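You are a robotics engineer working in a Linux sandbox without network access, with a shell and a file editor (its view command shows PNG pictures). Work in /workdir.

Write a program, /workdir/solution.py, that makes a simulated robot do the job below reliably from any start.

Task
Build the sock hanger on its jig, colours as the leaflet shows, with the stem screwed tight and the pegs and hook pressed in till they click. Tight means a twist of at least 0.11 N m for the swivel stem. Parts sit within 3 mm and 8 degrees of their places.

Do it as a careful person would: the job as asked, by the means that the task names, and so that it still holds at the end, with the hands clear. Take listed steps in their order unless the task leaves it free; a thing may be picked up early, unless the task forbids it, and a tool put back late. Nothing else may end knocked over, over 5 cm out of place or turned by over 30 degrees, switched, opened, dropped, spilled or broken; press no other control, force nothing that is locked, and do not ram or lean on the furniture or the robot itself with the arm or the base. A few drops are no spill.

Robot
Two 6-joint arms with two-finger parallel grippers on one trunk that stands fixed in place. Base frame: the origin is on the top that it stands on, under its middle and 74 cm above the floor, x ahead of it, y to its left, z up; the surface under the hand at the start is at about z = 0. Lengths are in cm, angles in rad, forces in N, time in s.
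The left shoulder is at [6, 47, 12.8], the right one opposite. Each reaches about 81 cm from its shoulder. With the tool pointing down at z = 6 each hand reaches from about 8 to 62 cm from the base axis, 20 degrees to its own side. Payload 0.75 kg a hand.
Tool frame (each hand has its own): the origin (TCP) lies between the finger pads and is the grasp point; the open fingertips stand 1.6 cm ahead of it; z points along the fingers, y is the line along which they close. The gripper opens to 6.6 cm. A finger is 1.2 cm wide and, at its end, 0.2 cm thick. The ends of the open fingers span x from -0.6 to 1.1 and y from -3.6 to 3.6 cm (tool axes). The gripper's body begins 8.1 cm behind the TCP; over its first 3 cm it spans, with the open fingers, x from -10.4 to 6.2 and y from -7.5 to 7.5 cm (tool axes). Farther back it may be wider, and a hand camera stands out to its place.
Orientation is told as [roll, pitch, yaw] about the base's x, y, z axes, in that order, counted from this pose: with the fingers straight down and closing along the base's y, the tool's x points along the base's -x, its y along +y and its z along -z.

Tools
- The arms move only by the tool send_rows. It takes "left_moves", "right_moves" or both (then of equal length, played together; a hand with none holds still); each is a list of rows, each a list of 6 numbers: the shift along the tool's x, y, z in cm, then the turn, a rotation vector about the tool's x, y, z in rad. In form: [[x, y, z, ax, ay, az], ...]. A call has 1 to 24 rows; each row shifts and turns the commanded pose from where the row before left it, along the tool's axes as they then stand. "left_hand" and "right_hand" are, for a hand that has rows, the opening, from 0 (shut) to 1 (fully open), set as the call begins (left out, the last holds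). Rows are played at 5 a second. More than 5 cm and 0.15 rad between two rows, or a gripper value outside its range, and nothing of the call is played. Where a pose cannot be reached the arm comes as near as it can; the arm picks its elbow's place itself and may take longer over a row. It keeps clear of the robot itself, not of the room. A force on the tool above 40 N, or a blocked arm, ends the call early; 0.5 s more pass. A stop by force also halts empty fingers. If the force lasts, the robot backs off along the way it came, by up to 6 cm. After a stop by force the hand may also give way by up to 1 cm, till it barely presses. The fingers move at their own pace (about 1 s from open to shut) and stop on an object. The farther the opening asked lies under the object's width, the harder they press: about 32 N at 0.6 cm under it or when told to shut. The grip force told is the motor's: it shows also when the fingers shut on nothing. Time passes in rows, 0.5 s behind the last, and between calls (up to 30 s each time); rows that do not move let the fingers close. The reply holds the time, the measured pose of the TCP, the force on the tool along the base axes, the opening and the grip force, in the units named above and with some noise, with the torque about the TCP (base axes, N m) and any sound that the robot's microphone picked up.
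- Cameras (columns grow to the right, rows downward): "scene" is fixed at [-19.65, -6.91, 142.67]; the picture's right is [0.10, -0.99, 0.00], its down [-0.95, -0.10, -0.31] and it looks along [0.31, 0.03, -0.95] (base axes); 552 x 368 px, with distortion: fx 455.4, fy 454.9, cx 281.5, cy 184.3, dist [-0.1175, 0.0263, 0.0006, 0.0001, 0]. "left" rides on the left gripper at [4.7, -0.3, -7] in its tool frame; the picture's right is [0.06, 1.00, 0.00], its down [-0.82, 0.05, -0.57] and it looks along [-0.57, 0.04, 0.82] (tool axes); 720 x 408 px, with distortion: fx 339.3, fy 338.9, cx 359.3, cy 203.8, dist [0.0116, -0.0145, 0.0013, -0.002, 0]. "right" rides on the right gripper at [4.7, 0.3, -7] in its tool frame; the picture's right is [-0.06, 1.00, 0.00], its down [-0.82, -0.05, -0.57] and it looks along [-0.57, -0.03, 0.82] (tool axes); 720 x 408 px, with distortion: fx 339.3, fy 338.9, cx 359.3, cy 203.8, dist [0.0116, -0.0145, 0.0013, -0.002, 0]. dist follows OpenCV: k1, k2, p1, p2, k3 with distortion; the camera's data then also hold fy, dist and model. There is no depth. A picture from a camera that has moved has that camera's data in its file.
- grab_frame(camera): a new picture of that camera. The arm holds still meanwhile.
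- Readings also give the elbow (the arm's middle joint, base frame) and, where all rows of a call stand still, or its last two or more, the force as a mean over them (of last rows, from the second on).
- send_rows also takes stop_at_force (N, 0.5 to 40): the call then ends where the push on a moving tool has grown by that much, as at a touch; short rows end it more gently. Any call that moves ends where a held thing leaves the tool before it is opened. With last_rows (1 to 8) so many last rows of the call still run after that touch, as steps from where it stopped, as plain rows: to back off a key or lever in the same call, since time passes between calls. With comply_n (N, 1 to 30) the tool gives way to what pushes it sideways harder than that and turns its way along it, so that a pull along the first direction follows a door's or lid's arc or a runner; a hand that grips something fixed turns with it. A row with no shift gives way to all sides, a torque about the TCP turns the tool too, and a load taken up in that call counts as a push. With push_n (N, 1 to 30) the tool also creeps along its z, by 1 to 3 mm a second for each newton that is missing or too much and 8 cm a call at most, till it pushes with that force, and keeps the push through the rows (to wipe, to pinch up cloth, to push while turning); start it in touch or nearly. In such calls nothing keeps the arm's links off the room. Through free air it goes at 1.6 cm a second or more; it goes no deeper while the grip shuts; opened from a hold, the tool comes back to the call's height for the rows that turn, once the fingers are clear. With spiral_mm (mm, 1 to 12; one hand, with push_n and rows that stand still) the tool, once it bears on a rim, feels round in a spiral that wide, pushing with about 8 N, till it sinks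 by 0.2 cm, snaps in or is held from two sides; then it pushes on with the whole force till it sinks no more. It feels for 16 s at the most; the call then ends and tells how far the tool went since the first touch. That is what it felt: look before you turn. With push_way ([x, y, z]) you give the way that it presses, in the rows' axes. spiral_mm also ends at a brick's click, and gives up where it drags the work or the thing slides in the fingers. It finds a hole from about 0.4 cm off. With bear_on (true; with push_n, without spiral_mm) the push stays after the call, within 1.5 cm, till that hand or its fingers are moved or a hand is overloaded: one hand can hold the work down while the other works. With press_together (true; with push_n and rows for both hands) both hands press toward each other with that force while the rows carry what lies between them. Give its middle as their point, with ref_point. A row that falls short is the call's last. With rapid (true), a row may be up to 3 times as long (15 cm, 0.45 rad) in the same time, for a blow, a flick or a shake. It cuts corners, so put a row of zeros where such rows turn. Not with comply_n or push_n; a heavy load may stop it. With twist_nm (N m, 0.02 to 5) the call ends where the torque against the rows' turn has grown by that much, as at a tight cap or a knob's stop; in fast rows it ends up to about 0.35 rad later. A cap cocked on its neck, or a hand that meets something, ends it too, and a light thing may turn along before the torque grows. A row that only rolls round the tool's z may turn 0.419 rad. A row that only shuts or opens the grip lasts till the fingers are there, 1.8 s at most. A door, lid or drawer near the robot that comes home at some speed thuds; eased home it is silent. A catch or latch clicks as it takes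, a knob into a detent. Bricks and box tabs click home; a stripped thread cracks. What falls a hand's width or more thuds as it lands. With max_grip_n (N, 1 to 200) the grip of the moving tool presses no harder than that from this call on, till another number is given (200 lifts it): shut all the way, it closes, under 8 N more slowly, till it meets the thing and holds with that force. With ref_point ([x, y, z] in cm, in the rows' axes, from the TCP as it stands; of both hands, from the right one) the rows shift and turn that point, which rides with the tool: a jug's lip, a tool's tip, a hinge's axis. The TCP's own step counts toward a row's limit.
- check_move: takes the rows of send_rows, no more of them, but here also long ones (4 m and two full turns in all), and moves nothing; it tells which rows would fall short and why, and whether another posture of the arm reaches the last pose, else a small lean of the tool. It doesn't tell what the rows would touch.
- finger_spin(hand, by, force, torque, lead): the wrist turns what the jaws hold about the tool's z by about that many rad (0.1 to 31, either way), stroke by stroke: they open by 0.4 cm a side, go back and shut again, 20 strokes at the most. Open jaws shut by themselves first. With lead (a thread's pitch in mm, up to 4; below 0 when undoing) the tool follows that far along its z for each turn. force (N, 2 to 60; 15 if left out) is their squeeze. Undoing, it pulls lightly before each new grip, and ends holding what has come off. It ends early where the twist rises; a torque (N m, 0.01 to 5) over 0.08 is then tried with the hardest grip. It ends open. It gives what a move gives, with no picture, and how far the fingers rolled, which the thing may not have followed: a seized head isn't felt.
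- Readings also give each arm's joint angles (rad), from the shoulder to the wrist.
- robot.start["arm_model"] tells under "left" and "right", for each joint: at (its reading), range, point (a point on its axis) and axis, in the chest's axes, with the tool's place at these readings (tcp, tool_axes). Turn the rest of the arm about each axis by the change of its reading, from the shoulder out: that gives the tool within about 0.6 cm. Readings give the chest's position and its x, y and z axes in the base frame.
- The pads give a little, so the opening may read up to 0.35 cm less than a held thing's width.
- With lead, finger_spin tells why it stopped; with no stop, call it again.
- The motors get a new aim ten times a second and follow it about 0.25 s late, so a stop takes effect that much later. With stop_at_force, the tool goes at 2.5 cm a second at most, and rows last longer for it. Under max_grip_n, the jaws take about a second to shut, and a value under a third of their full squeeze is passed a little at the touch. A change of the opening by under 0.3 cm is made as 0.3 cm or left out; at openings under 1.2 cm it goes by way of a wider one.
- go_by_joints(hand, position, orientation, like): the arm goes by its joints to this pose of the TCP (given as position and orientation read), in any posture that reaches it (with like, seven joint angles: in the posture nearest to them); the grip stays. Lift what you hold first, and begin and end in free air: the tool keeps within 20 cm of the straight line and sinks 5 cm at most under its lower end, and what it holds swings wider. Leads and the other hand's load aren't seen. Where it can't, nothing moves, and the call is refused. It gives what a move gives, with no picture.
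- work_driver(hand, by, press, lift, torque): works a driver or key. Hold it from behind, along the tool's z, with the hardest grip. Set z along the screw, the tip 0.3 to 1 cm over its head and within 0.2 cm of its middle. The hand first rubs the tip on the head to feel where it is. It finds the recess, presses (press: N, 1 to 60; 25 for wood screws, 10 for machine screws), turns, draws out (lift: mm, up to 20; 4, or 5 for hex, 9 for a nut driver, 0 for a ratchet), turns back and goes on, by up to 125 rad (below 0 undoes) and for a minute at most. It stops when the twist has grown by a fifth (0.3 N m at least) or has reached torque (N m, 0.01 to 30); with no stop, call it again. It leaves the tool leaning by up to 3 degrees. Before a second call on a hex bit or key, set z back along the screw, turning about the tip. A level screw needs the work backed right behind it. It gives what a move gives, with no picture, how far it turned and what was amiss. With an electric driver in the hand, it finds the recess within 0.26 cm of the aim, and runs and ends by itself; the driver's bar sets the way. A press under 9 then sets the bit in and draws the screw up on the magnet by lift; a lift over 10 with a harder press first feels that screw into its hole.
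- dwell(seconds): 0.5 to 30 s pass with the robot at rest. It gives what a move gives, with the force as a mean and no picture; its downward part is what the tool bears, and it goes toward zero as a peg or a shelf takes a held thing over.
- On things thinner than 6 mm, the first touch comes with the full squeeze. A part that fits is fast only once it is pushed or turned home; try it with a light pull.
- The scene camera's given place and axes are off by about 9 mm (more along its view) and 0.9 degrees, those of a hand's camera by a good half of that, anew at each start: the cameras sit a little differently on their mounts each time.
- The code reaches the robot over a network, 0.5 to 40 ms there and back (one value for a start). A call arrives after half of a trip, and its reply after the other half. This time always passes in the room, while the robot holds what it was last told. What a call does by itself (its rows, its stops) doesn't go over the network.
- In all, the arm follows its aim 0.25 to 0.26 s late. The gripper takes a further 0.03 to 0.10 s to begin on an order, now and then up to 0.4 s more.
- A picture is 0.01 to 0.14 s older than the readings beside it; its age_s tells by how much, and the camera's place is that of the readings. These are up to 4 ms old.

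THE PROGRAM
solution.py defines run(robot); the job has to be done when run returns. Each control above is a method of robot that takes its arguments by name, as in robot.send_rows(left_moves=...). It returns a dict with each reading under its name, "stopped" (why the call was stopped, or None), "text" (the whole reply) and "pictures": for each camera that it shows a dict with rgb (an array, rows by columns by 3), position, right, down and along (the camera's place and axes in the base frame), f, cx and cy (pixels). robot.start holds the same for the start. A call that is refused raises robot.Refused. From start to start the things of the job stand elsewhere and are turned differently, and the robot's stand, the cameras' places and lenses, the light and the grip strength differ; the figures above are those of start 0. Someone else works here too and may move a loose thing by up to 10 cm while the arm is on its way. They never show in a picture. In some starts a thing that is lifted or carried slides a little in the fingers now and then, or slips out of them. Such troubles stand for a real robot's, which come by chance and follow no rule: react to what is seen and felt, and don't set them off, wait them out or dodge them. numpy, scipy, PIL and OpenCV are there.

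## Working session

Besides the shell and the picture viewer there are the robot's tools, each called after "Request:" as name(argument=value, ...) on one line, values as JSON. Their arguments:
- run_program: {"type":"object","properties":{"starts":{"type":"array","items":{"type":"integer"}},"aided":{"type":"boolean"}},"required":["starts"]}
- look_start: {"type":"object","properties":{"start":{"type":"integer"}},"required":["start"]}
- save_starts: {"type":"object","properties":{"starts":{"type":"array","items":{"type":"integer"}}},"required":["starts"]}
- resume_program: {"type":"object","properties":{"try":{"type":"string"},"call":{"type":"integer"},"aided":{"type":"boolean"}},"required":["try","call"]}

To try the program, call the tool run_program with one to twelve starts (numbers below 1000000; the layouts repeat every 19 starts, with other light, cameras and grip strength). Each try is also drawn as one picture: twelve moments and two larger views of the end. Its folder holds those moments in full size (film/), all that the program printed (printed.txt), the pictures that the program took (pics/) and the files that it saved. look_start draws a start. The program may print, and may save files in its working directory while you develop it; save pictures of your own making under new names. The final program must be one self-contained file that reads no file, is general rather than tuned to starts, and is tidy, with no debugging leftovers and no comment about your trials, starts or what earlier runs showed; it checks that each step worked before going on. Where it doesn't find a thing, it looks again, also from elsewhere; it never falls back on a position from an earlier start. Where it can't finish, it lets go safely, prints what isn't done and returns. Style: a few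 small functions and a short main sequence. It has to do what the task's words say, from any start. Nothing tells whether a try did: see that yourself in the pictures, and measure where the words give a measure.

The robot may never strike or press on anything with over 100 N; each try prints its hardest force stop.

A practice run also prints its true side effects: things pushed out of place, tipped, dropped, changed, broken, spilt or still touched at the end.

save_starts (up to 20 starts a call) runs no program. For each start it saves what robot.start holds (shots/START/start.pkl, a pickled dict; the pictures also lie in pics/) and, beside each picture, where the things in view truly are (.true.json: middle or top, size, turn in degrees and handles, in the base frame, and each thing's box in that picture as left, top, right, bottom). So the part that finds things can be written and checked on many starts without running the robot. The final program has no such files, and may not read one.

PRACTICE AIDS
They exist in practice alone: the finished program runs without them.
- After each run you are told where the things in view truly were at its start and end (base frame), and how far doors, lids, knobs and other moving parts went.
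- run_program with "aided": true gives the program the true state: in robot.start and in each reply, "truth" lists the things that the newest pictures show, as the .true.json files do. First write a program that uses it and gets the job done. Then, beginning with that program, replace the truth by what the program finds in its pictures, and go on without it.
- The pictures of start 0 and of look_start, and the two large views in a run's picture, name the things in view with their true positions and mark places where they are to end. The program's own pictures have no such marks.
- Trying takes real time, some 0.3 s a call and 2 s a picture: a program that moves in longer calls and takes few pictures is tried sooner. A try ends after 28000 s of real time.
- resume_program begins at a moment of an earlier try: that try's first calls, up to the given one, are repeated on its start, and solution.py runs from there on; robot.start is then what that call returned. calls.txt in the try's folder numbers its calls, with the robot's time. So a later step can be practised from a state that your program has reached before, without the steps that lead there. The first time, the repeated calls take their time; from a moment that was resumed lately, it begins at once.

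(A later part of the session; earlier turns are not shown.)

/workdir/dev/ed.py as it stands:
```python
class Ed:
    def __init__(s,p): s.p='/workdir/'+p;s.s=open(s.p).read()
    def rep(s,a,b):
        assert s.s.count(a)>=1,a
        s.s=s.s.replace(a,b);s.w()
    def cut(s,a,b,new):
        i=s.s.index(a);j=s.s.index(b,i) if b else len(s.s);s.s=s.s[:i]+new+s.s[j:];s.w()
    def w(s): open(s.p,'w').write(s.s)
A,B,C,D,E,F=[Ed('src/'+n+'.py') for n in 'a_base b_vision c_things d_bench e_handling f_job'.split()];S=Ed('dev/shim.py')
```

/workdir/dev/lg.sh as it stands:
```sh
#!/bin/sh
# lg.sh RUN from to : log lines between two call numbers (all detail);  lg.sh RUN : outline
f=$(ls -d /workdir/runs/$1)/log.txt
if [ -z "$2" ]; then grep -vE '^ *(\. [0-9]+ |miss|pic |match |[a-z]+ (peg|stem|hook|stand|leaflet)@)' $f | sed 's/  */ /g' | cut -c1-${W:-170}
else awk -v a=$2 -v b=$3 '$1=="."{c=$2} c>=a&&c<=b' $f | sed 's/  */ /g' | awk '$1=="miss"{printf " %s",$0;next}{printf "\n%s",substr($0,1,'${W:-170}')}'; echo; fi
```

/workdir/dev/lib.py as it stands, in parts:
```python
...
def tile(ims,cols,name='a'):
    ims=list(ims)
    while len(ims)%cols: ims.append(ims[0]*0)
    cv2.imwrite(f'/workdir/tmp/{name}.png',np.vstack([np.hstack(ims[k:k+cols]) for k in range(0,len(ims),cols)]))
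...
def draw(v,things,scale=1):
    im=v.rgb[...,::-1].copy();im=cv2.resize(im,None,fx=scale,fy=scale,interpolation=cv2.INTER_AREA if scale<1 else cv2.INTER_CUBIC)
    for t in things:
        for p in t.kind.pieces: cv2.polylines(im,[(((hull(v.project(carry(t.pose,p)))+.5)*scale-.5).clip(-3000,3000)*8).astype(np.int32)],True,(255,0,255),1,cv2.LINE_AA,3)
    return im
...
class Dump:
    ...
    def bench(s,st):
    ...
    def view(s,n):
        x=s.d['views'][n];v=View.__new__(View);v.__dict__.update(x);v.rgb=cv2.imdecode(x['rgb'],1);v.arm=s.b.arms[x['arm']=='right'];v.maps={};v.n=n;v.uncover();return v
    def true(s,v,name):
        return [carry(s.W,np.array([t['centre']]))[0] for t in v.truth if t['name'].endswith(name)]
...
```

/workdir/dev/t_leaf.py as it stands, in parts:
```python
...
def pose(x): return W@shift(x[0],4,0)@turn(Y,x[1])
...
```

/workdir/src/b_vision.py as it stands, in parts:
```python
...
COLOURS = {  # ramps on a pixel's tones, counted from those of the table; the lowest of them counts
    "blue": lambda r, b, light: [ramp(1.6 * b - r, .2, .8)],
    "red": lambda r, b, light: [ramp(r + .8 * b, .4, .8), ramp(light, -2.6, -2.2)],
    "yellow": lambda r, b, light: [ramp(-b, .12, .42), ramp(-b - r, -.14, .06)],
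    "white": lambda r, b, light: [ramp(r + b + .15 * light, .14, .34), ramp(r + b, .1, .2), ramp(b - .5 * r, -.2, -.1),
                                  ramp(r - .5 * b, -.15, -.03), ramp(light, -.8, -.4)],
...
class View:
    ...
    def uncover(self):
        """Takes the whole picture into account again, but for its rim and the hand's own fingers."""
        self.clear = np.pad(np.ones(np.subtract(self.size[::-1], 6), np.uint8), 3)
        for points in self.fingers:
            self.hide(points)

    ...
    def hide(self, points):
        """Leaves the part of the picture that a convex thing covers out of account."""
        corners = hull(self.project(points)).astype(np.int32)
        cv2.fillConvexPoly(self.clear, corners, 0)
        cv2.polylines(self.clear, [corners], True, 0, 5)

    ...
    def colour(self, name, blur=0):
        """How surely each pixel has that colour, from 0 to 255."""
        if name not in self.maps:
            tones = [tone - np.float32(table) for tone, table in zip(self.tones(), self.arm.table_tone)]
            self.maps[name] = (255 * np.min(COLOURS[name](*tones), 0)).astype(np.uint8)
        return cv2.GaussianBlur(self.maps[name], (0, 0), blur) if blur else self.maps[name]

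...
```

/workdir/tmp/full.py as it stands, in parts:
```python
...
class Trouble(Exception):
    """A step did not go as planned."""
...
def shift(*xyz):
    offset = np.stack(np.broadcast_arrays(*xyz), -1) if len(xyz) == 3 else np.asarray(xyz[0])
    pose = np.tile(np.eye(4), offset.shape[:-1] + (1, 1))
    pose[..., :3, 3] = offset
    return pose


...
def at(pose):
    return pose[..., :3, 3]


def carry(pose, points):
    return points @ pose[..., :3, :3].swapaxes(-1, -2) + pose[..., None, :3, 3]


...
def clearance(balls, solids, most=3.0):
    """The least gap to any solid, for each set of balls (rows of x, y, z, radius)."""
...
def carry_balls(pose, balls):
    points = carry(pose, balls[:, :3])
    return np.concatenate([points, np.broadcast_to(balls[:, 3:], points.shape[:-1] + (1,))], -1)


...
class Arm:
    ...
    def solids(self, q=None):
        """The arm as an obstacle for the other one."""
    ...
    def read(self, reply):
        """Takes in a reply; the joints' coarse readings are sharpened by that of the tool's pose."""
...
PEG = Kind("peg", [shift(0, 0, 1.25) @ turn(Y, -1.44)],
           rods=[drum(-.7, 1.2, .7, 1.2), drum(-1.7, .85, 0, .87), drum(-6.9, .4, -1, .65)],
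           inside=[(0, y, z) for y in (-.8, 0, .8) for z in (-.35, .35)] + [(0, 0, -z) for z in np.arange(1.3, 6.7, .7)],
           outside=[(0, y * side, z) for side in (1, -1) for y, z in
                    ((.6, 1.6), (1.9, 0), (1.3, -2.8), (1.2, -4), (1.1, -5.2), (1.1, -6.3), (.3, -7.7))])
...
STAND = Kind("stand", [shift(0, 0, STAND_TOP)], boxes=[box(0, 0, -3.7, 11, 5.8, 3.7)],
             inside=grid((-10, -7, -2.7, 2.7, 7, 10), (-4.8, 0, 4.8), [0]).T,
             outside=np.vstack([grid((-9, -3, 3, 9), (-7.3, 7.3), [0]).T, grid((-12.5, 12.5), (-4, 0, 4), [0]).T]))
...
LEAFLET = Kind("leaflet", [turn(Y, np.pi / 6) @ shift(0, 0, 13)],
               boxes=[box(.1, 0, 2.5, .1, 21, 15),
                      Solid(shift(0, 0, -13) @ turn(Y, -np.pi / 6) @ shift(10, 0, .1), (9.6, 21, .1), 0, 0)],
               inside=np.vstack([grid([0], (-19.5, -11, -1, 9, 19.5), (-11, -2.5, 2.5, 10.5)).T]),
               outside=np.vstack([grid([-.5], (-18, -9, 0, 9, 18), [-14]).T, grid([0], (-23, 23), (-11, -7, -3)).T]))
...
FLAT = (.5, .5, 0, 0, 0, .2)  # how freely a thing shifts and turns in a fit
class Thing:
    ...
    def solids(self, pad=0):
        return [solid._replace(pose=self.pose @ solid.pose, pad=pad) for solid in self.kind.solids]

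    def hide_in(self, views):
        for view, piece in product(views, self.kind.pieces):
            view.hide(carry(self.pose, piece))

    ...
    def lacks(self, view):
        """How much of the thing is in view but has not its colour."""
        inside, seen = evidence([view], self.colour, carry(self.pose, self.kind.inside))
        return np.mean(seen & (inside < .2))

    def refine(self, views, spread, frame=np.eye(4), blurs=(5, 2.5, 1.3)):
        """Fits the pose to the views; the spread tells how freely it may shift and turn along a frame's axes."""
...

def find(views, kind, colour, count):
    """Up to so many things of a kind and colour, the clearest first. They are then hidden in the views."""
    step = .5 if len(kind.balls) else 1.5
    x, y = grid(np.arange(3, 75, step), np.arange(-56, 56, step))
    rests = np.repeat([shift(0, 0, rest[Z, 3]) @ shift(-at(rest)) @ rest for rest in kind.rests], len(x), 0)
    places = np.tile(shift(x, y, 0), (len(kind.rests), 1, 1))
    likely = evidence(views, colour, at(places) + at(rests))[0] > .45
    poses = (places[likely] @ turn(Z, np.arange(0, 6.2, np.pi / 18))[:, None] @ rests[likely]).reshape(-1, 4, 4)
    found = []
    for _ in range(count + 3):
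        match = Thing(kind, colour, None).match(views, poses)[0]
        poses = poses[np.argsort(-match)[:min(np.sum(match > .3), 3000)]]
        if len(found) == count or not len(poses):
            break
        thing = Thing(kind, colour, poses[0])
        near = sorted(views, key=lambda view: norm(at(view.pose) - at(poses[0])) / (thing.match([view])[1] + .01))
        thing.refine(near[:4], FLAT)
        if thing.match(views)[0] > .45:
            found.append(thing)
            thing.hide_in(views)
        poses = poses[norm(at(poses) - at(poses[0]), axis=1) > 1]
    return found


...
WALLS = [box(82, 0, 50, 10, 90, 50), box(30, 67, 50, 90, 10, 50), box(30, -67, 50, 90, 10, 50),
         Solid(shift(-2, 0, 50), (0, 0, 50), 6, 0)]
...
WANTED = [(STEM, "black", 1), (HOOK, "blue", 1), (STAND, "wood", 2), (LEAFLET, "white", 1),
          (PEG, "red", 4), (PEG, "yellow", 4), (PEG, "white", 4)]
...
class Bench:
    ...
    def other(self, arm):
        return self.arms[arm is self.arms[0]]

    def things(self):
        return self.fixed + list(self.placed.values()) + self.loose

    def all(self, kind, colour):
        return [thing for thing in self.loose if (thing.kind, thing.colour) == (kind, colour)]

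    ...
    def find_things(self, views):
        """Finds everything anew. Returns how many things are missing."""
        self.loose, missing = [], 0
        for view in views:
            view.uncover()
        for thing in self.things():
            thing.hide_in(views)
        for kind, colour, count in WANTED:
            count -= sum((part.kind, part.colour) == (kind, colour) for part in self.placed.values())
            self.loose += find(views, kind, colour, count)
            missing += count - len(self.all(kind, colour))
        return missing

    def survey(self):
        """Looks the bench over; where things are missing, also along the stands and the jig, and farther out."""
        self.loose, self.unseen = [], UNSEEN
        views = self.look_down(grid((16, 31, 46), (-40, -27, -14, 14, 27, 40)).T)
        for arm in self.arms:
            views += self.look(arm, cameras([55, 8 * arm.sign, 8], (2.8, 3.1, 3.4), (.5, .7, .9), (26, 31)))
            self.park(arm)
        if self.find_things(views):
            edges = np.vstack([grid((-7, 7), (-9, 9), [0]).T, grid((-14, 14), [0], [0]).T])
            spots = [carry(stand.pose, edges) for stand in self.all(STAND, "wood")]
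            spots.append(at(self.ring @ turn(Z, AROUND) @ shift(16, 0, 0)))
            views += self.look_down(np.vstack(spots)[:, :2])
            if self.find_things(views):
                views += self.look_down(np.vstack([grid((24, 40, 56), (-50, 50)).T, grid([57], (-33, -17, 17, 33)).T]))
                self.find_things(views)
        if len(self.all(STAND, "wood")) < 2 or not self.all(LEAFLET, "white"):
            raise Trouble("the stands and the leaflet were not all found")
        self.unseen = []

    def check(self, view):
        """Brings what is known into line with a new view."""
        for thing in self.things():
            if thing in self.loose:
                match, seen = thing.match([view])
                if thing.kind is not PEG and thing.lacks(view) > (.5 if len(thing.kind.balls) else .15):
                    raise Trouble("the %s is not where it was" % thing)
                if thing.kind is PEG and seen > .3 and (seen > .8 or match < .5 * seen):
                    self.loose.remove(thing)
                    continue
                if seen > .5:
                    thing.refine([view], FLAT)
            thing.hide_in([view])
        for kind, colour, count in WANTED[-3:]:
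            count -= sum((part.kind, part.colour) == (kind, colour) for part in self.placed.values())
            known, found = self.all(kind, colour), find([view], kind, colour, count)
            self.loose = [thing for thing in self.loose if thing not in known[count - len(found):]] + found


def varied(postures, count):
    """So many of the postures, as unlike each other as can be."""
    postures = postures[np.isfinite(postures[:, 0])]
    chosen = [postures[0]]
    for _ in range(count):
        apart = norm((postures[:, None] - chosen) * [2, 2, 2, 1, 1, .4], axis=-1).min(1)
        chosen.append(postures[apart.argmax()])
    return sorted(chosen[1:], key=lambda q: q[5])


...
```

```bash
cd /workdir && W=190 sh dev/lg.sh 032_start5 1312 1326 | tail -32; W=190 sh dev/lg.sh 032_start10 349 367 | grep -v "^ \. 35[0-7]"
```

```text
 . 1312 2228.1 l 3 [43.91 3.64 15.64] F [0.6, -0.2, 1.7] Tz -0.02 w 2.24 29.1 q [ 1.17 1.26 -1.76]   miss [-0.1 -0.14 0.22]
 . 1313 2229.3 l 3 [43.9 3.66 15.6 ] F [-1.2, 0.5, 0.3] Tz 0.03 w 2.24 29.4 q [ 1.17 1.26 -1.75]   miss [-0.1 -0.12 0.18]
 . 1314 2230.4 l 3 [43.93 3.7 15.48] F [0.6, -0.3, 1.3] Tz -0.06 w 2.24 29.0 q [ 1.17 1.25 -1.75]   miss [-0.07 -0.08 0.06]
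 . 1315 2231.9 l 4 [43.98 3.75 14.01] F [0.2, 0.4, 2.4] Tz -0.03 w 2.24 29.3 q [ 1.17 1.24 -1.78]   miss [-0.02 -0.03 -0.16]
 > watch left view335 call 1315 ev 302
 pic 337 right call 1316 [ 58.86 -10.83 23.04]
 < watch yellow peg@[43.81 3.27 14.35][-0. -0.01 1. ] hold [-0.53 0. 0.3 ] [-0.9 -0. -0.44] TRUE-EST [-0.1 0. -0.85] tilt 1/1 cpu 0.2
 . 1317 2233.7 l 5 [44.06 3.71 13.91] F [-1.6, 2.6, 8.7] Tz -0.03 w 2.24 29.3 q [ 1.2 1.24 -1.81]   miss [ 0.06 -0.07 1.24]
 . 1318 2235.0 l 4 [44.09 3.7 13.61] F [-1.9, 1.4, 10.3] Tz -0.06 w 2.24 29.2 q [ 1.21 1.23 -1.82]   miss [ 0.09 -0.07 0.94]
 . 1319 2236.7 l 5 [44.11 3.68 13.17] F [-2.6, 1.1, 9.6] Tz 0.04 w 2.24 28.9 q [ 1.2 1.23 -1.82]   miss [ 0.11 -0.1 0.5 ]
 . 1320 2238.1 l 4 [44.09 3.65 12.97] F [-1.0, 0.0, 9.9] Tz 0.02 w 2.24 28.9 q [ 1.2 1.23 -1.82]   miss [ 0.08 -0.13 0.3 ]
 . 1321 2239.4 l 4 [44.09 3.66 12.97] F [-0.1, -0.2, 9.6] Tz 0.05 w 2.24 29.6 q [ 1.2 1.23 -1.82]   miss [ 0.09 -0.12 0.3 ]
 > leave left yellow peg(8.1,8.1) call 1321 ev 303
 . 1322 2240.8 l 2 [44.08 3.66 12.98] F [0.5, -0.1, 0.3] Tz -0.03 w 3.33 0.1 q [ 1.2 1.23 -1.82] 
 TEXT ["left hand out of reach, approached as far as the arm can: row 1 (row 1: the arm can't take that pose from this posture; short by 0.0 cm and 0.052 rad)"]
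 !! leave Stopped('the left arm did not follow')
 !! set_in Stopped('the left arm did not follow')
!! mount Stopped('the left arm did not follow')
> clear_hands call 1322 ev 304
 . 1323 2242.1 l 2 [44.09 3.65 12.98] F [0.5, -0.2, 0.1] Tz 0.04 w 2.24 29.0 q [ 1.2 1.23 -1.83] 
 > lay_down left call 1323 ev 305
 . 1324 2247.8 r 24 [ 37.52 -38.73 34.79] F [3.8, 0.4, 2.6] Tz 0.05 w 6.6 0.0 q [ 0.1 1.67 -0.3 ] 
 . 1325 2249.2 r 4 [ 33.43 -42.5 35.11] F [2.4, 0.5, 2.4] Tz 0.09 w 6.6 0.0 q [ 0. 1.7 -0. ] 
 . 1326 2254.7 l 24 [21.8 10.66 13.31] F [-0.2, -0.8, 1.7] Tz -0.01 w 2.52 29.2 q [-0.43 1.04 -1.61] 

 . 349 623.7 r 3 [42.45 -0.31 11.79] F [1.4, 0.7, 1.7] Tz 0.03 w 0.87 0.0 q [-0.05 0.96 -1.39] 
> mount white peg(0.0,11.5) call 350 ev 92
 > fetch peg white call 350 ev 93
 > plan_pick [white peg@[48.97 19.94 1.25][-0.79 0.59 0.13] white peg@[ 48.44 -27.96 1.25][-0.57 -0.81 0.13] white peg@[ 7.52 -31.89 1.25][-0.92 0.38 0.13]] call 350 ev 94
 < plan_pick [take Move(right room 0.80 score 0.81 w3.3 to [ 48.21 -28.28 2.09] z[ 0.13 0.18 -0.98] q[0.33 0.22 1.67 0.17 1.09 2.46] white peg@[ 48.44 -27.96 1.25][-0.57 -0.81 0.13])] TRUE-E
 pic 67 right call 353 [ 49.02 -26.78 20.17]
 > check view67 call 353 ev 95
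 < check [0, 3, 4] cpu 0.2
 > plan_pick [white peg@[48.97 19.94 1.25][-0.79 0.59 0.13] white peg@[ 47.14 -29.64 1.25][-0.57 -0.81 0.13] white peg@[ 7.52 -31.89 1.25][-0.92 0.38 0.13]] call 353 ev 96
 < plan_pick [take Move(right room 0.80 score 0.53 w3.3 to [ 6.94 -31.48 2.23] z[ 0.34 -0.3 -0.89] q[ 1.93 -0.2 2.27 -0.2 1.5 -0.81] white peg@[ 7.52 -31.89 1.25][-0.92 0.38 0.13])] TRUE-EST
 pic 68 right call 357 [ 6.08 -27.72 19.8 ]
 > check view68 call 357 ev 97
 < check [0, 3, 4] cpu 0.2
 > plan_pick [white peg@[48.97 19.94 1.25][-0.79 0.59 0.13] white peg@[ 47.14 -29.64 1.25][-0.57 -0.81 0.13] white peg@[ 7.7 -32.11 1.25][-0.97 0.2 0.13]] call 357 ev 98
 < plan_pick [take Move(right room 0.80 score 0.67 w3.3 to [ 7.17 -31.82 2.31] z[ 0.28 -0.22 -0.93] q[ 1.89 -0.34 2.34 -0.19 1.45 -1.04] white peg@[ 7.7 -32.11 1.25][-0.97 0.2 0.13])] TRUE-E
 . 358 648.8 r 3 [ 4.14 -29.75 11.69] F [-2.0, 1.9, 1.0] Tz -0.01 w 3.3 0.1 q [-0.18 1.45 -1.03] 
 > take Move(right room 0.80 score 0.67 w3.3 to [ 7.17 -31.82 2.31] z[ 0.28 -0.22 -0.93] q[ 1.89 -0.34 2.34 -0.19 1.45 -1.04] white peg@[ 7.7 -32.11 1.25][-0.97 0.2 0.13]) call 358 ev 99
 . 359 650.9 r 7 [ 5.37 -30.38 8.57] F [-1.2, 0.3, 1.3] Tz -0.08 w 3.3 0.0 q [-0.2 1.32 -1.05]   miss [0.03 0.04 0.18]
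 . 360 652.7 r 6 [ 6. -30.93 6.11] F [-1.4, 0.3, 1.5] Tz 0.0 w 3.3 0.1 q [-0.21 1.21 -1.04]   miss [-0.05 0.03 0.06]
 . 361 654.2 r 5 [ 6.58 -31.57 4.23] F [-2.0, 1.2, 1.7] Tz 0.01 w 3.3 0.1 q [-0.23 1.12 -1.03]   miss [-0.03 -0.18 0.05]
 . 362 655.4 r 3 [ 6.63 -31.39 4.13] F [-0.3, -3.0, -0.6] Tz -0.03 w 3.3 0.1 q [-0.23 1.12 -1.03]   miss [ 0.02 0. -0.05]
 . 363 657.0 r 5 [ 7.12 -31.77 2.35] F [-0.8, 0.4, 2.9] Tz 0.01 w 3.3 0.0 q [-0.25 1.03 -1.02]   miss [-0.06 0.05 0.04]
 . 364 658.4 r 2 [ 7.17 -31.63 2.39] F [-1.7, 2.7, 3.4] Tz 0.0 w 0.0 26.0 q [-0.26 1.03 -1.02] 
 . 365 660.1 r 2 [ 7.16 -31.63 2.4 ] F [0.3, 0.1, 0.1] Tz -0.01 w 3.3 0.0 q [-0.26 1.03 -1.02] 
 . 366 662.2 r 8 [ 4.61 -29.61 11.59] F [0.1, 0.4, -3.1] Tz -0.02 w 3.3 0.0 q [-0.19 1.44 -1.04]   miss [ 0.26 0.05 -0.06]
 !! take Trouble('the fingers missed the white peg')
 !! fetch Trouble('the fingers missed the white peg')
!! mount Trouble('the fingers missed the white peg')
> clear_hands call 366 ev 100
 . 367 go_by_joints
```

```bash
cd /workdir && cat > dev/t_c5.py <<'EOF'
# replay check: t_c5.py RUN:ev,ev ...  -> before / after / colour map
exec(open('/workdir/dev/lib.py').read())
import os
if os.environ.get('P'): exec(open(os.environ['P']).read())
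ims=[]
for a in sys.argv[1:]:
    run,ev,*col=a.split(':');D_=Dump(run)
    for e in map(int,ev.split(',')):
        b=D_.bench(e);v=D_.view(int(D_.ev[e]['args'][1][4:]));old=draw(v,[t for t in b.loose if t.kind is not LEAFLET])
        try: b.check(v)
        except Trouble as t: print(t)
        new=draw(v,[t for t in b.loose if t.kind is not LEAFLET]);v.uncover()
        for t in b.things():
            if t.kind is not PEG: t.hide_in([v])
        m=np.dstack([v.colour(col[0] if col else 'white')]*3);m[v.clear==0]=m[v.clear==0]//3+np.uint8([90,0,0])
        ims.append(cv2.resize(np.hstack([old,new,m]),None,fx=.7,fy=.7,interpolation=cv2.INTER_AREA))
tile(ims,1)
EOF
grep -B3 -E "!! (plan_pick|check)" runs/032_start10/log.txt runs/032_start2/log.txt runs/032_start5/log.txt runs/033_start2/log.txt | grep -v "stem" | grep -E "check|plan_pick" | cut -c1-230 | head -20;  OMP_NUM_THREADS=1 python dev/t_c5.py 032_start10:95,97
```

```text
runs/032_start10/log.txt-  > plan_pick  [] call 920 ev 247
runs/032_start10/log.txt:  !! plan_pick Trouble('the part was not found')
runs/032_start10/log.txt-  > check  view224 call 995 ev 261
runs/032_start10/log.txt-  < check  [0, 0, 0] cpu 0.4
runs/032_start10/log.txt-  > plan_pick  [] call 995 ev 262
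runs/032_start10/log.txt:  !! plan_pick Trouble('the part was not found')
runs/032_start10/log.txt-  > plan_pick  [] call 1154 ev 287
runs/032_start10/log.txt:  !! plan_pick Trouble('the part was not found')
runs/032_start10/log.txt:  !! plan_pick Trouble('the part cannot be reached')
runs/032_start10/log.txt:  !! plan_pick Trouble('the part cannot be reached')
runs/032_start10/log.txt:  !! plan_pick Trouble('the part cannot be reached')
runs/032_start2/log.txt-  > check  view116 call 610 ev 169
runs/032_start2/log.txt-  < check  [0, 1, 4] cpu 0.2
runs/032_start2/log.txt-  > plan_pick  [white peg@[ 19.61 -54.26   1.25][0.75 0.65 0.13]] call 610 ev 170
runs/032_start2/log.txt:  !! plan_pick Trouble('the part cannot be reached')
runs/032_start2/log.txt:  !! plan_pick Trouble('the part cannot be reached')
runs/032_start2/log.txt:  !! plan_pick Trouble('the part cannot be reached')
runs/032_start2/log.txt:  !! plan_pick Trouble('the part cannot be reached')
runs/032_start2/log.txt:  !! plan_pick Trouble('the part cannot be reached')
runs/032_start5/log.txt-  > plan_pick  [white peg@[  9.87 -38.35   1.25][ 0.98 -0.17  0.13]] call 703 ev 168
```

View /workdir/tmp/a.png

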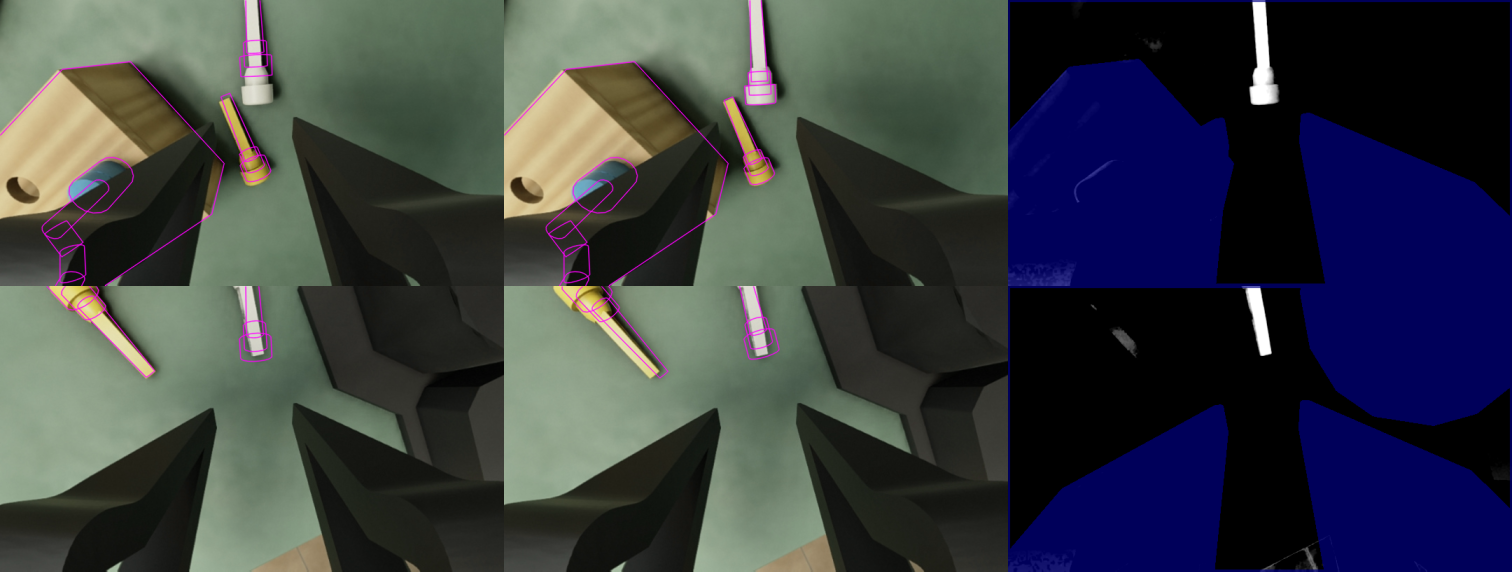

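```bash
cd /workdir && python - <<'EOF'
exec(open('/workdir/dev/ed.py').read())
D.cut("    def check(self, view):","def varied",'''    def check(self, view):
        """Brings what is known into line with a new view."""
        for thing in self.things():
            if thing in self.loose:
                if thing.kind is not PEG and thing.lacks(view) > (.5 if len(thing.kind.balls) else .15):
                    raise Trouble("the %s is not where it was" % thing)
                match, seen = thing.match([view])
                if seen > .55 and match > .4 * seen:
                    thing.refine([view], FLAT)
                if thing.kind is PEG and thing.lacks(view) > .25:
                    self.loose.remove(thing)
                    continue
            thing.hide_in([view])
        for kind, colour, _ in WANTED[-3:]:
            self.loose += find([view], kind, colour, 2, .65)


''')
C.rep("def find(views, kind, colour, count):","def find(views, kind, colour, count, least=.45):")
C.rep("if thing.match(views)[0] > .45:","if thing.match(views)[0] > least:")
C.rep("np.sum(match > .3)","np.sum(match > least - .15)")
EOF
cat > dev/t_c6.py <<'EOF'
# replay every check from the last survey's poses; report lost pegs, ghosts, drift
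exec(open('/workdir/dev/lib.py').read())
import os
if os.environ.get('P'): exec(open(os.environ['P']).read())
mid=lambda t:at(t.pose@shift(0,0,-3.1));ERR=[];L=[]
for run in sys.argv[1:]:
    D_=Dump(run);ref=[]
    for e,E_ in enumerate(D_.ev):
        if e and D_.ev[e-1]['name']=='find_things' and E_['name']!='find_things': ref=[t for t in D_.bench(e).loose if t.kind is PEG]
        if E_['name']!='check': continue
        b=D_.bench(e);v=D_.view(int(E_['args'][1][4:]));T=[c for c in D_.true(v,'peg') if c[2]<3]
        pegs=[t for t in b.loose if t.kind is PEG];prior=[]
        for t in pegs:
            r=[x for x in ref if x.colour==t.colour and norm(mid(x)-mid(t))<2.5]
            if r: t.pose=r[0].pose.copy()
            prior.append((t,t.pose.copy(),min([norm(c-mid(t)) for c in T] or [99])))
        try: b.check(v)
        except Trouble as t: print(run,e,t);continue
        now=[t for t in b.loose if t.kind is PEG]
        for t,p,d in prior:
            if t not in now:
                again=[x for x in now if x.colour==t.colour and norm(mid(x)-mid(t))<2.5]
                print(run,e,'removed',t,mid(t),'was off %.1f'%d,'refound' if again else 'LOST',[round(min([norm(c-mid(x)) for c in T] or [99]),1) for x in again])
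            elif not np.allclose(p,t.pose):
                d2=min([norm(c-mid(t)) for c in T] or [99]);ERR.append((d,d2,np.degrees(np.arccos(np.clip(p[:3,2]@t.pose[:3,2],-1,1)))))
                if d2>max(.6,d+.25) or ERR[-1][2]>8: print(run,e,'drift',t,mid(t),np.array(ERR[-1]))
        for t in now:
            if t not in pegs:
                d=min([norm(c-mid(t)) for c in T] or [99])
                if not any(x not in now and norm(mid(x)-mid(t))<2.5 for x in pegs): print(run,e,'GHOST' if d>1.5 else 'new',t,mid(t),'%.1f'%d)
print('refined',len(ERR),np.percentile(ERR,[50,90,99],axis=0).T)
EOF
(OMP_NUM_THREADS=1 python dev/t_c6.py 032_start5 032_start6 033_start2 > tmp/o1.txt &  OMP_NUM_THREADS=1 python dev/t_c6.py 032_start10 032_start2 033_start3 033_start9 > tmp/o2.txt; wait); cat tmp/o1.txt tmp/o2.txt | cut -c1-200
```

```text
032_start5 73 removed red peg [ 51.9  -36.74   7.47] was off 6.9 LOST []
032_start5 181 removed yellow peg [19.54 36.07  0.85] was off 2.2 LOST []
032_start5 181 removed white peg [20.9  37.26  0.85] was off 1.6 refound [np.float64(0.5)]
032_start5 181 new yellow peg [16.25 39.68  0.85] 0.2
032_start5 363 removed yellow peg [22.15 42.25  0.85] was off 4.2 LOST []
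032_start5 363 new yellow peg [18.17 43.18  0.85] 0.3
032_start6 198 removed yellow peg [20.89 13.    0.85] was off 1.2 refound [np.float64(0.1)]
032_start6 200 removed yellow peg [20.89 13.    0.85] was off 1.2 refound [np.float64(0.3)]
032_start6 202 removed yellow peg [20.89 13.    0.85] was off 1.2 refound [np.float64(0.3)]
032_start6 225 drift yellow peg [ 30.44 -16.83   0.85] [ 1.22  0.11 15.25]
032_start6 230 removed yellow peg [ 21.08 -17.35   0.85] was off 2.1 refound [np.float64(0.2)]
033_start2 37 removed white peg [ 50.52 -12.79   0.85] was off 0.2 LOST []
033_start2 39 the blue hook is not where it was
refined 61 [[0.13 0.24 1.13]
 [0.14 0.26 0.4 ]
 [0.67 2.27 9.05]]
032_start10 21 drift white peg [ 50.2  -25.46   0.85] [0.55 2.04 0.9 ]
032_start10 97 removed yellow peg [ 12.58 -23.01   0.85] was off 0.1 refound [np.float64(0.7)]
032_start10 119 removed white peg [ 49.32 -26.72   0.85] was off 1.6 refound [np.float64(0.1)]
032_start10 210 new yellow peg [ 11.82 -21.04   0.85] 0.2
032_start2 81 drift white peg [ 50.21 -12.27   0.85] [0.16 0.68 0.21]
033_start3 33 removed white peg [ 18.41 -10.66   0.85] was off 0.1 refound [np.float64(1.2)]
refined 79 [[0.16 0.5  0.74]
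 [0.16 0.42 1.21]
 [0.74 1.83 3.8 ]]
```

```bash
cd /workdir && OMP_NUM_THREADS=1 python dev/t_c5.py 032_start10:21 032_start2:81 033_start3:33 033_start2:37 033_start2:39:blue
```

```text
the blue hook is not where it was
```

View /workdir/tmp/a.png

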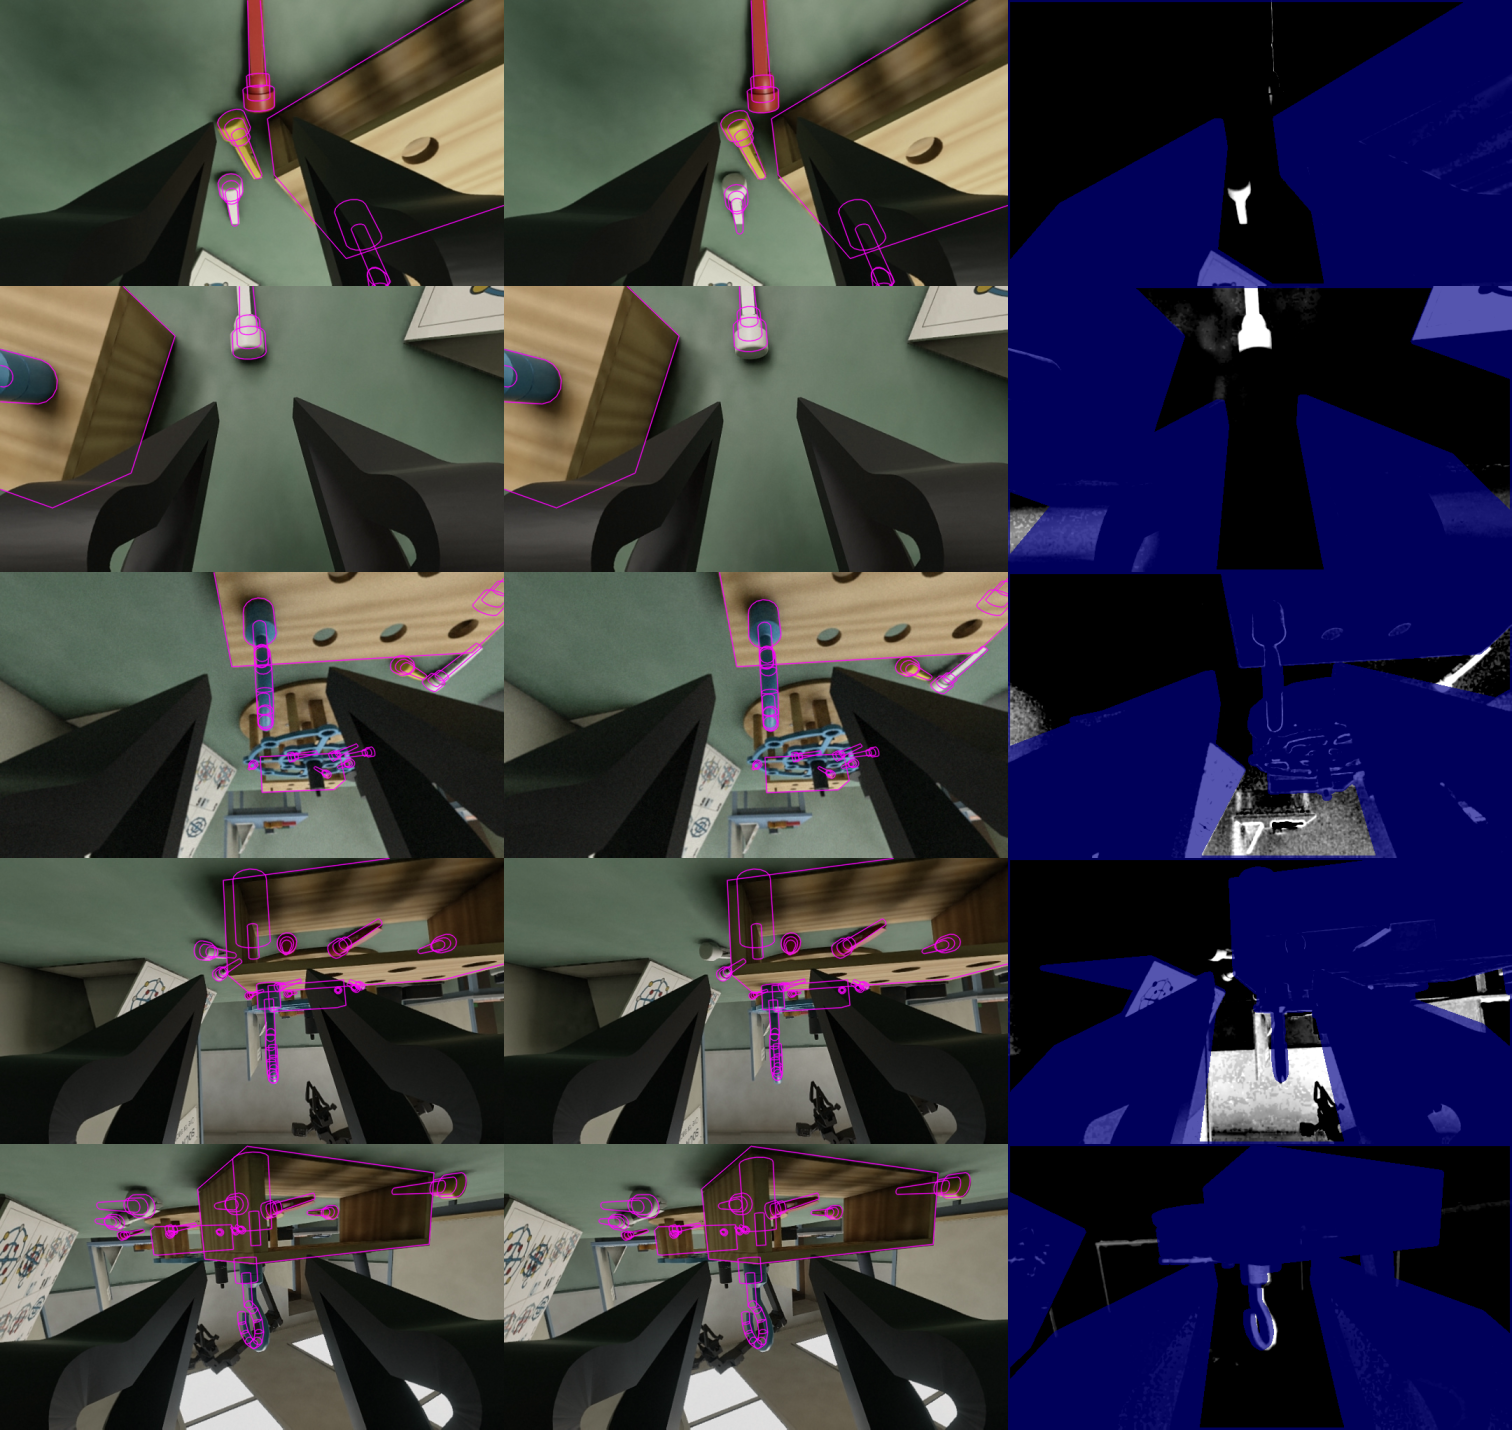

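```bash
cd /workdir && cat > tmp/p5.py <<'EOF'
COLOURS["white"]=COLOURS["shaded white"]
EOF
cat > /tmp/t.py <<'EOF'
exec(open('/workdir/dev/lib.py').read())
ims=[]
for run,e in (('032_start10',21),('032_start2',81),('032_start10',95),('032_start5',181),('033_start3',33),('032_start6',85)):
    D_=Dump(run)
    while D_.ev[e]['name']!='check': e-=1
    v=D_.view(int(D_.ev[e]['args'][1][4:]));c=v.colour
    ims.append(np.hstack([v.rgb[:250,200:520,::-1],np.dstack([c('white')]*3)[:250,200:520],np.dstack([c('shaded white')]*3)[:250,200:520]]))
tile([cv2.resize(i,None,fx=.8,fy=.8) for i in ims],2)
EOF
OMP_NUM_THREADS=1 python /tmp/t.py; (P=tmp/p5.py OMP_NUM_THREADS=1 python dev/t_c6.py 032_start5 032_start6 033_start2 > tmp/o1.txt &  P=tmp/p5.py OMP_NUM_THREADS=1 python dev/t_c6.py 032_start10 032_start2 033_start3 033_start9 > tmp/o2.txt; wait); cat tmp/o1.txt tmp/o2.txt | grep -v "yellow\|red" | cut -c1-200
```

```text
032_start5 104 GHOST white peg [ -0.5  -33.38   0.85] 15.9
032_start5 181 removed white peg [20.9  37.26  0.85] was off 1.6 refound [np.float64(0.5)]
032_start5 326 GHOST white peg [49.99  1.    0.85] 23.5
033_start2 37 removed white peg [ 50.52 -12.79   0.85] was off 0.2 LOST []
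033_start2 39 the blue hook is not where it was
refined 61 [[0.13 0.24 1.13]
 [0.14 0.25 0.46]
 [0.59 2.78 8.33]]
032_start10 21 drift white peg [ 49.67 -26.23   0.85] [0.55 1.11 0.32]
032_start10 119 removed white peg [ 49.32 -26.72   0.85] was off 1.6 refound [np.float64(0.1)]
032_start2 61 GHOST white peg [ 1.65 16.51  0.85] 22.7
032_start2 81 drift white peg [ 50.06 -12.2    0.85] [0.16 0.8  1.57]
032_start2 81 GHOST white peg [ 38.39 -35.99   0.85] 20.8
032_start2 95 GHOST white peg [ 9.56 -2.25  0.85] 9.2
032_start2 178 GHOST white peg [ 29.22 -48.15   0.85] 24.4
032_start2 220 GHOST white peg [  6.15 -25.57   0.85] 28.2
032_start2 234 GHOST white peg [73.06 43.87  0.85] 34.3
refined 80 [[0.17 0.5  0.73]
 [0.13 0.37 1.01]
 [0.66 1.77 4.76]]
```

View /workdir/tmp/a.png

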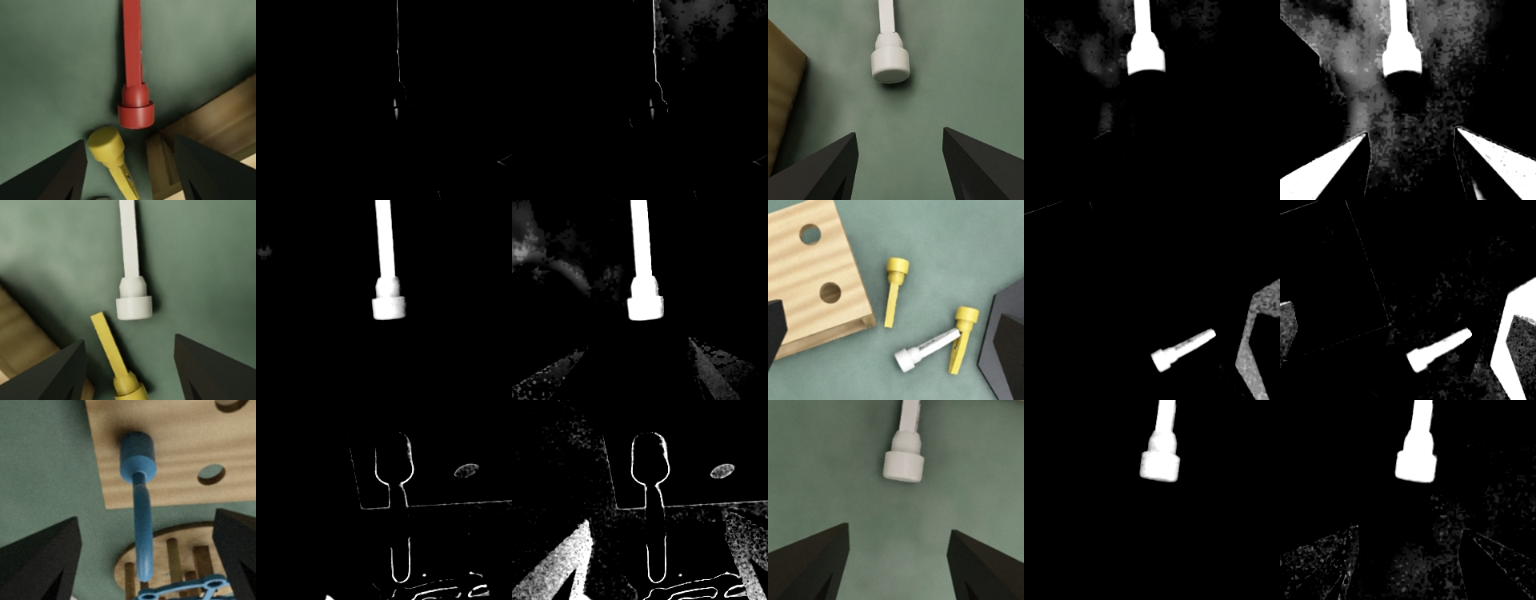

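```bash
cd /workdir && python - <<'EOF'
exec(open('/workdir/dev/ed.py').read())
D.rep('''                match, seen = thing.match([view])
                if seen > .55 and match > .4 * seen:
                    thing.refine([view], FLAT)
                if thing.kind is PEG and thing.lacks(view) > .25:
                    self.loose.remove(thing)
                    continue
''','''                match, seen = thing.match([view])
                near = norm(at(view.pose - thing.pose)) < 2 * view.pose[Z, 3]
                if near and seen > .55 and match > .4 * seen:
                    if thing.kind is PEG and thing.colour == "white" and at(inv(thing.pose) @ view.pose)[Z] > 2:
                        view.hide(carry(thing.pose, PEG.pieces[0][1::2]))  # its shaded end looks like the table
                    thing.refine([view], FLAT)
                if near and thing.kind is PEG and thing.lacks(view) > .25:
                    self.loose.remove(thing)
                    continue
''')
D.rep('''        self.loose, missing = [], 0
''','''        self.loose = []
''')
D.rep('''            count -= sum((part.kind, part.colour) == (kind, colour) for part in self.placed.values())
            self.loose += find(views, kind, colour, count)
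            missing += count - len(self.all(kind, colour))
        return missing
''','''            count -= sum((part.kind, part.colour) == (kind, colour) for part in self.placed.values())
            self.loose += find(views, kind, colour, count)
        self.loose = [thing for thing in self.loose if self.possible(thing)]
        return sum(count for _, _, count in WANTED) - len(self.loose) - len(self.placed)

    def possible(self, thing):
        """Whether a thing that seems to be seen does not lie within a stand, a wall or the like."""
        others = self.solids([other for other in self.loose if len(other.kind.balls)])[:len(WALLS)] 
        return not len(thing.kind.balls)
''')
D.cut("    def possible(self, thing):","    def survey",'''    def possible(self, thing):
        """Whether a part that seems to be seen could be there, and not within a stand or the like."""
        bulky = [solid for other in self.fixed + self.all(STAND, "wood") for solid in other.solids()]
        return not len(thing.kind.balls) or clearance(carry_balls(thing.pose, thing.kind.balls), bulky) > -1.4

''')
EOF
cat > /tmp/t.py <<'EOF'
exec(open('/workdir/dev/lib.py').read())
for run in glob.glob('/workdir/runs/03[23]_*')+glob.glob('/workdir/runs/029_*'):
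    D_=Dump(run.split('/')[-1]);W=[]
    for e in range(1,len(D_.ev)):
        if D_.ev[e-1]['name']=='find_things':
            b=D_.bench(e);bulky=[s for o in b.fixed+b.all(STAND,'wood') for s in o.solids()]
            W+=[(round(float(clearance(carry_balls(t.pose,t.kind.balls),bulky)),1),t.kind.name,int(t.pose[0,3]),int(t.pose[1,3])) for t in b.loose if len(t.kind.balls)]
    print(run[-11:],sorted(set(w for w in W if w[3]>-45))[:4])
EOF
OMP_NUM_THREADS=1 python /tmp/t.py;(OMP_NUM_THREADS=1 python dev/t_c6.py 032_start5 032_start6 033_start2 > tmp/o1.txt &  OMP_NUM_THREADS=1 python dev/t_c6.py 032_start10 032_start2 033_start3 033_start9 > tmp/o2.txt; wait); cat tmp/o1.txt tmp/o2.txt | grep -v "yellow\|red" | cut -c1-200
```

```text
/033_start9 [(-0.6, 'stem', 41, 23), (-0.5, 'hook', 43, -36), (-0.4, 'peg', 37, 13), (0.0, 'peg', 36, 30)]
/032_start2 [(-0.6, 'stem', 43, 31), (-0.5, 'hook', 43, -22), (-0.3, 'peg', 33, -11), (0.1, 'peg', 40, -15)]
032_start10 [(-0.6, 'stem', 43, 23), (-0.5, 'hook', 37, -27), (-0.5, 'hook', 38, -27), (-0.4, 'peg', 25, 15)]
/032_start6 [(-0.5, 'hook', 39, -24), (-0.4, 'peg', 20, -15), (-0.4, 'peg', 31, 34), (-0.2, 'peg', 22, 15)]
/033_start2 [(-1.0, 'stem', 43, -27), (-0.6, 'stem', 43, 31), (-0.5, 'hook', 43, -22), (-0.3, 'peg', 33, -11)]
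/033_start3 [(-0.6, 'stem', 43, 31), (-0.5, 'hook', 45, -26), (0.4, 'peg', 26, 24), (0.4, 'peg', 34, -37)]
/033_start6 [(-0.6, 'stem', 41, 25), (-0.5, 'hook', 39, -24), (-0.4, 'peg', 20, -15), (-0.4, 'peg', 31, 34)]
/032_start5 [(-0.5, 'hook', 42, -31), (-0.4, 'peg', 14, 37), (-0.3, 'peg', 14, 37), (0.2, 'peg', 29, 34)]
/029_start2 [(-0.6, 'stem', 43, 31), (-0.5, 'hook', 43, -22), (-0.3, 'peg', 33, -11), (0.1, 'peg', 40, -15)]
029_start10 [(-0.5, 'hook', 38, -27), (-0.4, 'peg', 25, 15), (0.9, 'peg', 24, 14), (1.0, 'peg', 24, 14)]
/029_start6 [(-0.5, 'hook', 39, -24), (-0.4, 'peg', 20, -15), (-0.4, 'peg', 31, 34), (-0.3, 'peg', 22, 15)]
/029_start5 [(-0.9, 'peg', 15, 35), (-0.8, 'peg', 15, 35), (-0.6, 'stem', 41, 23), (-0.5, 'hook', 42, -31)]
032_start5 181 removed white peg [20.9  37.26  0.85] was off 1.6 refound [np.float64(0.5)]
033_start2 39 the blue hook is not where it was
refined 61 [[0.13 0.24 1.13]
 [0.14 0.25 0.41]
 [0.65 2.6  9.06]]
032_start10 119 removed white peg [ 49.32 -26.72   0.85] was off 1.6 refound [np.float64(0.1)]
refined 79 [[0.16 0.5  0.74]
 [0.14 0.36 0.65]
 [0.67 1.76 3.82]]
```

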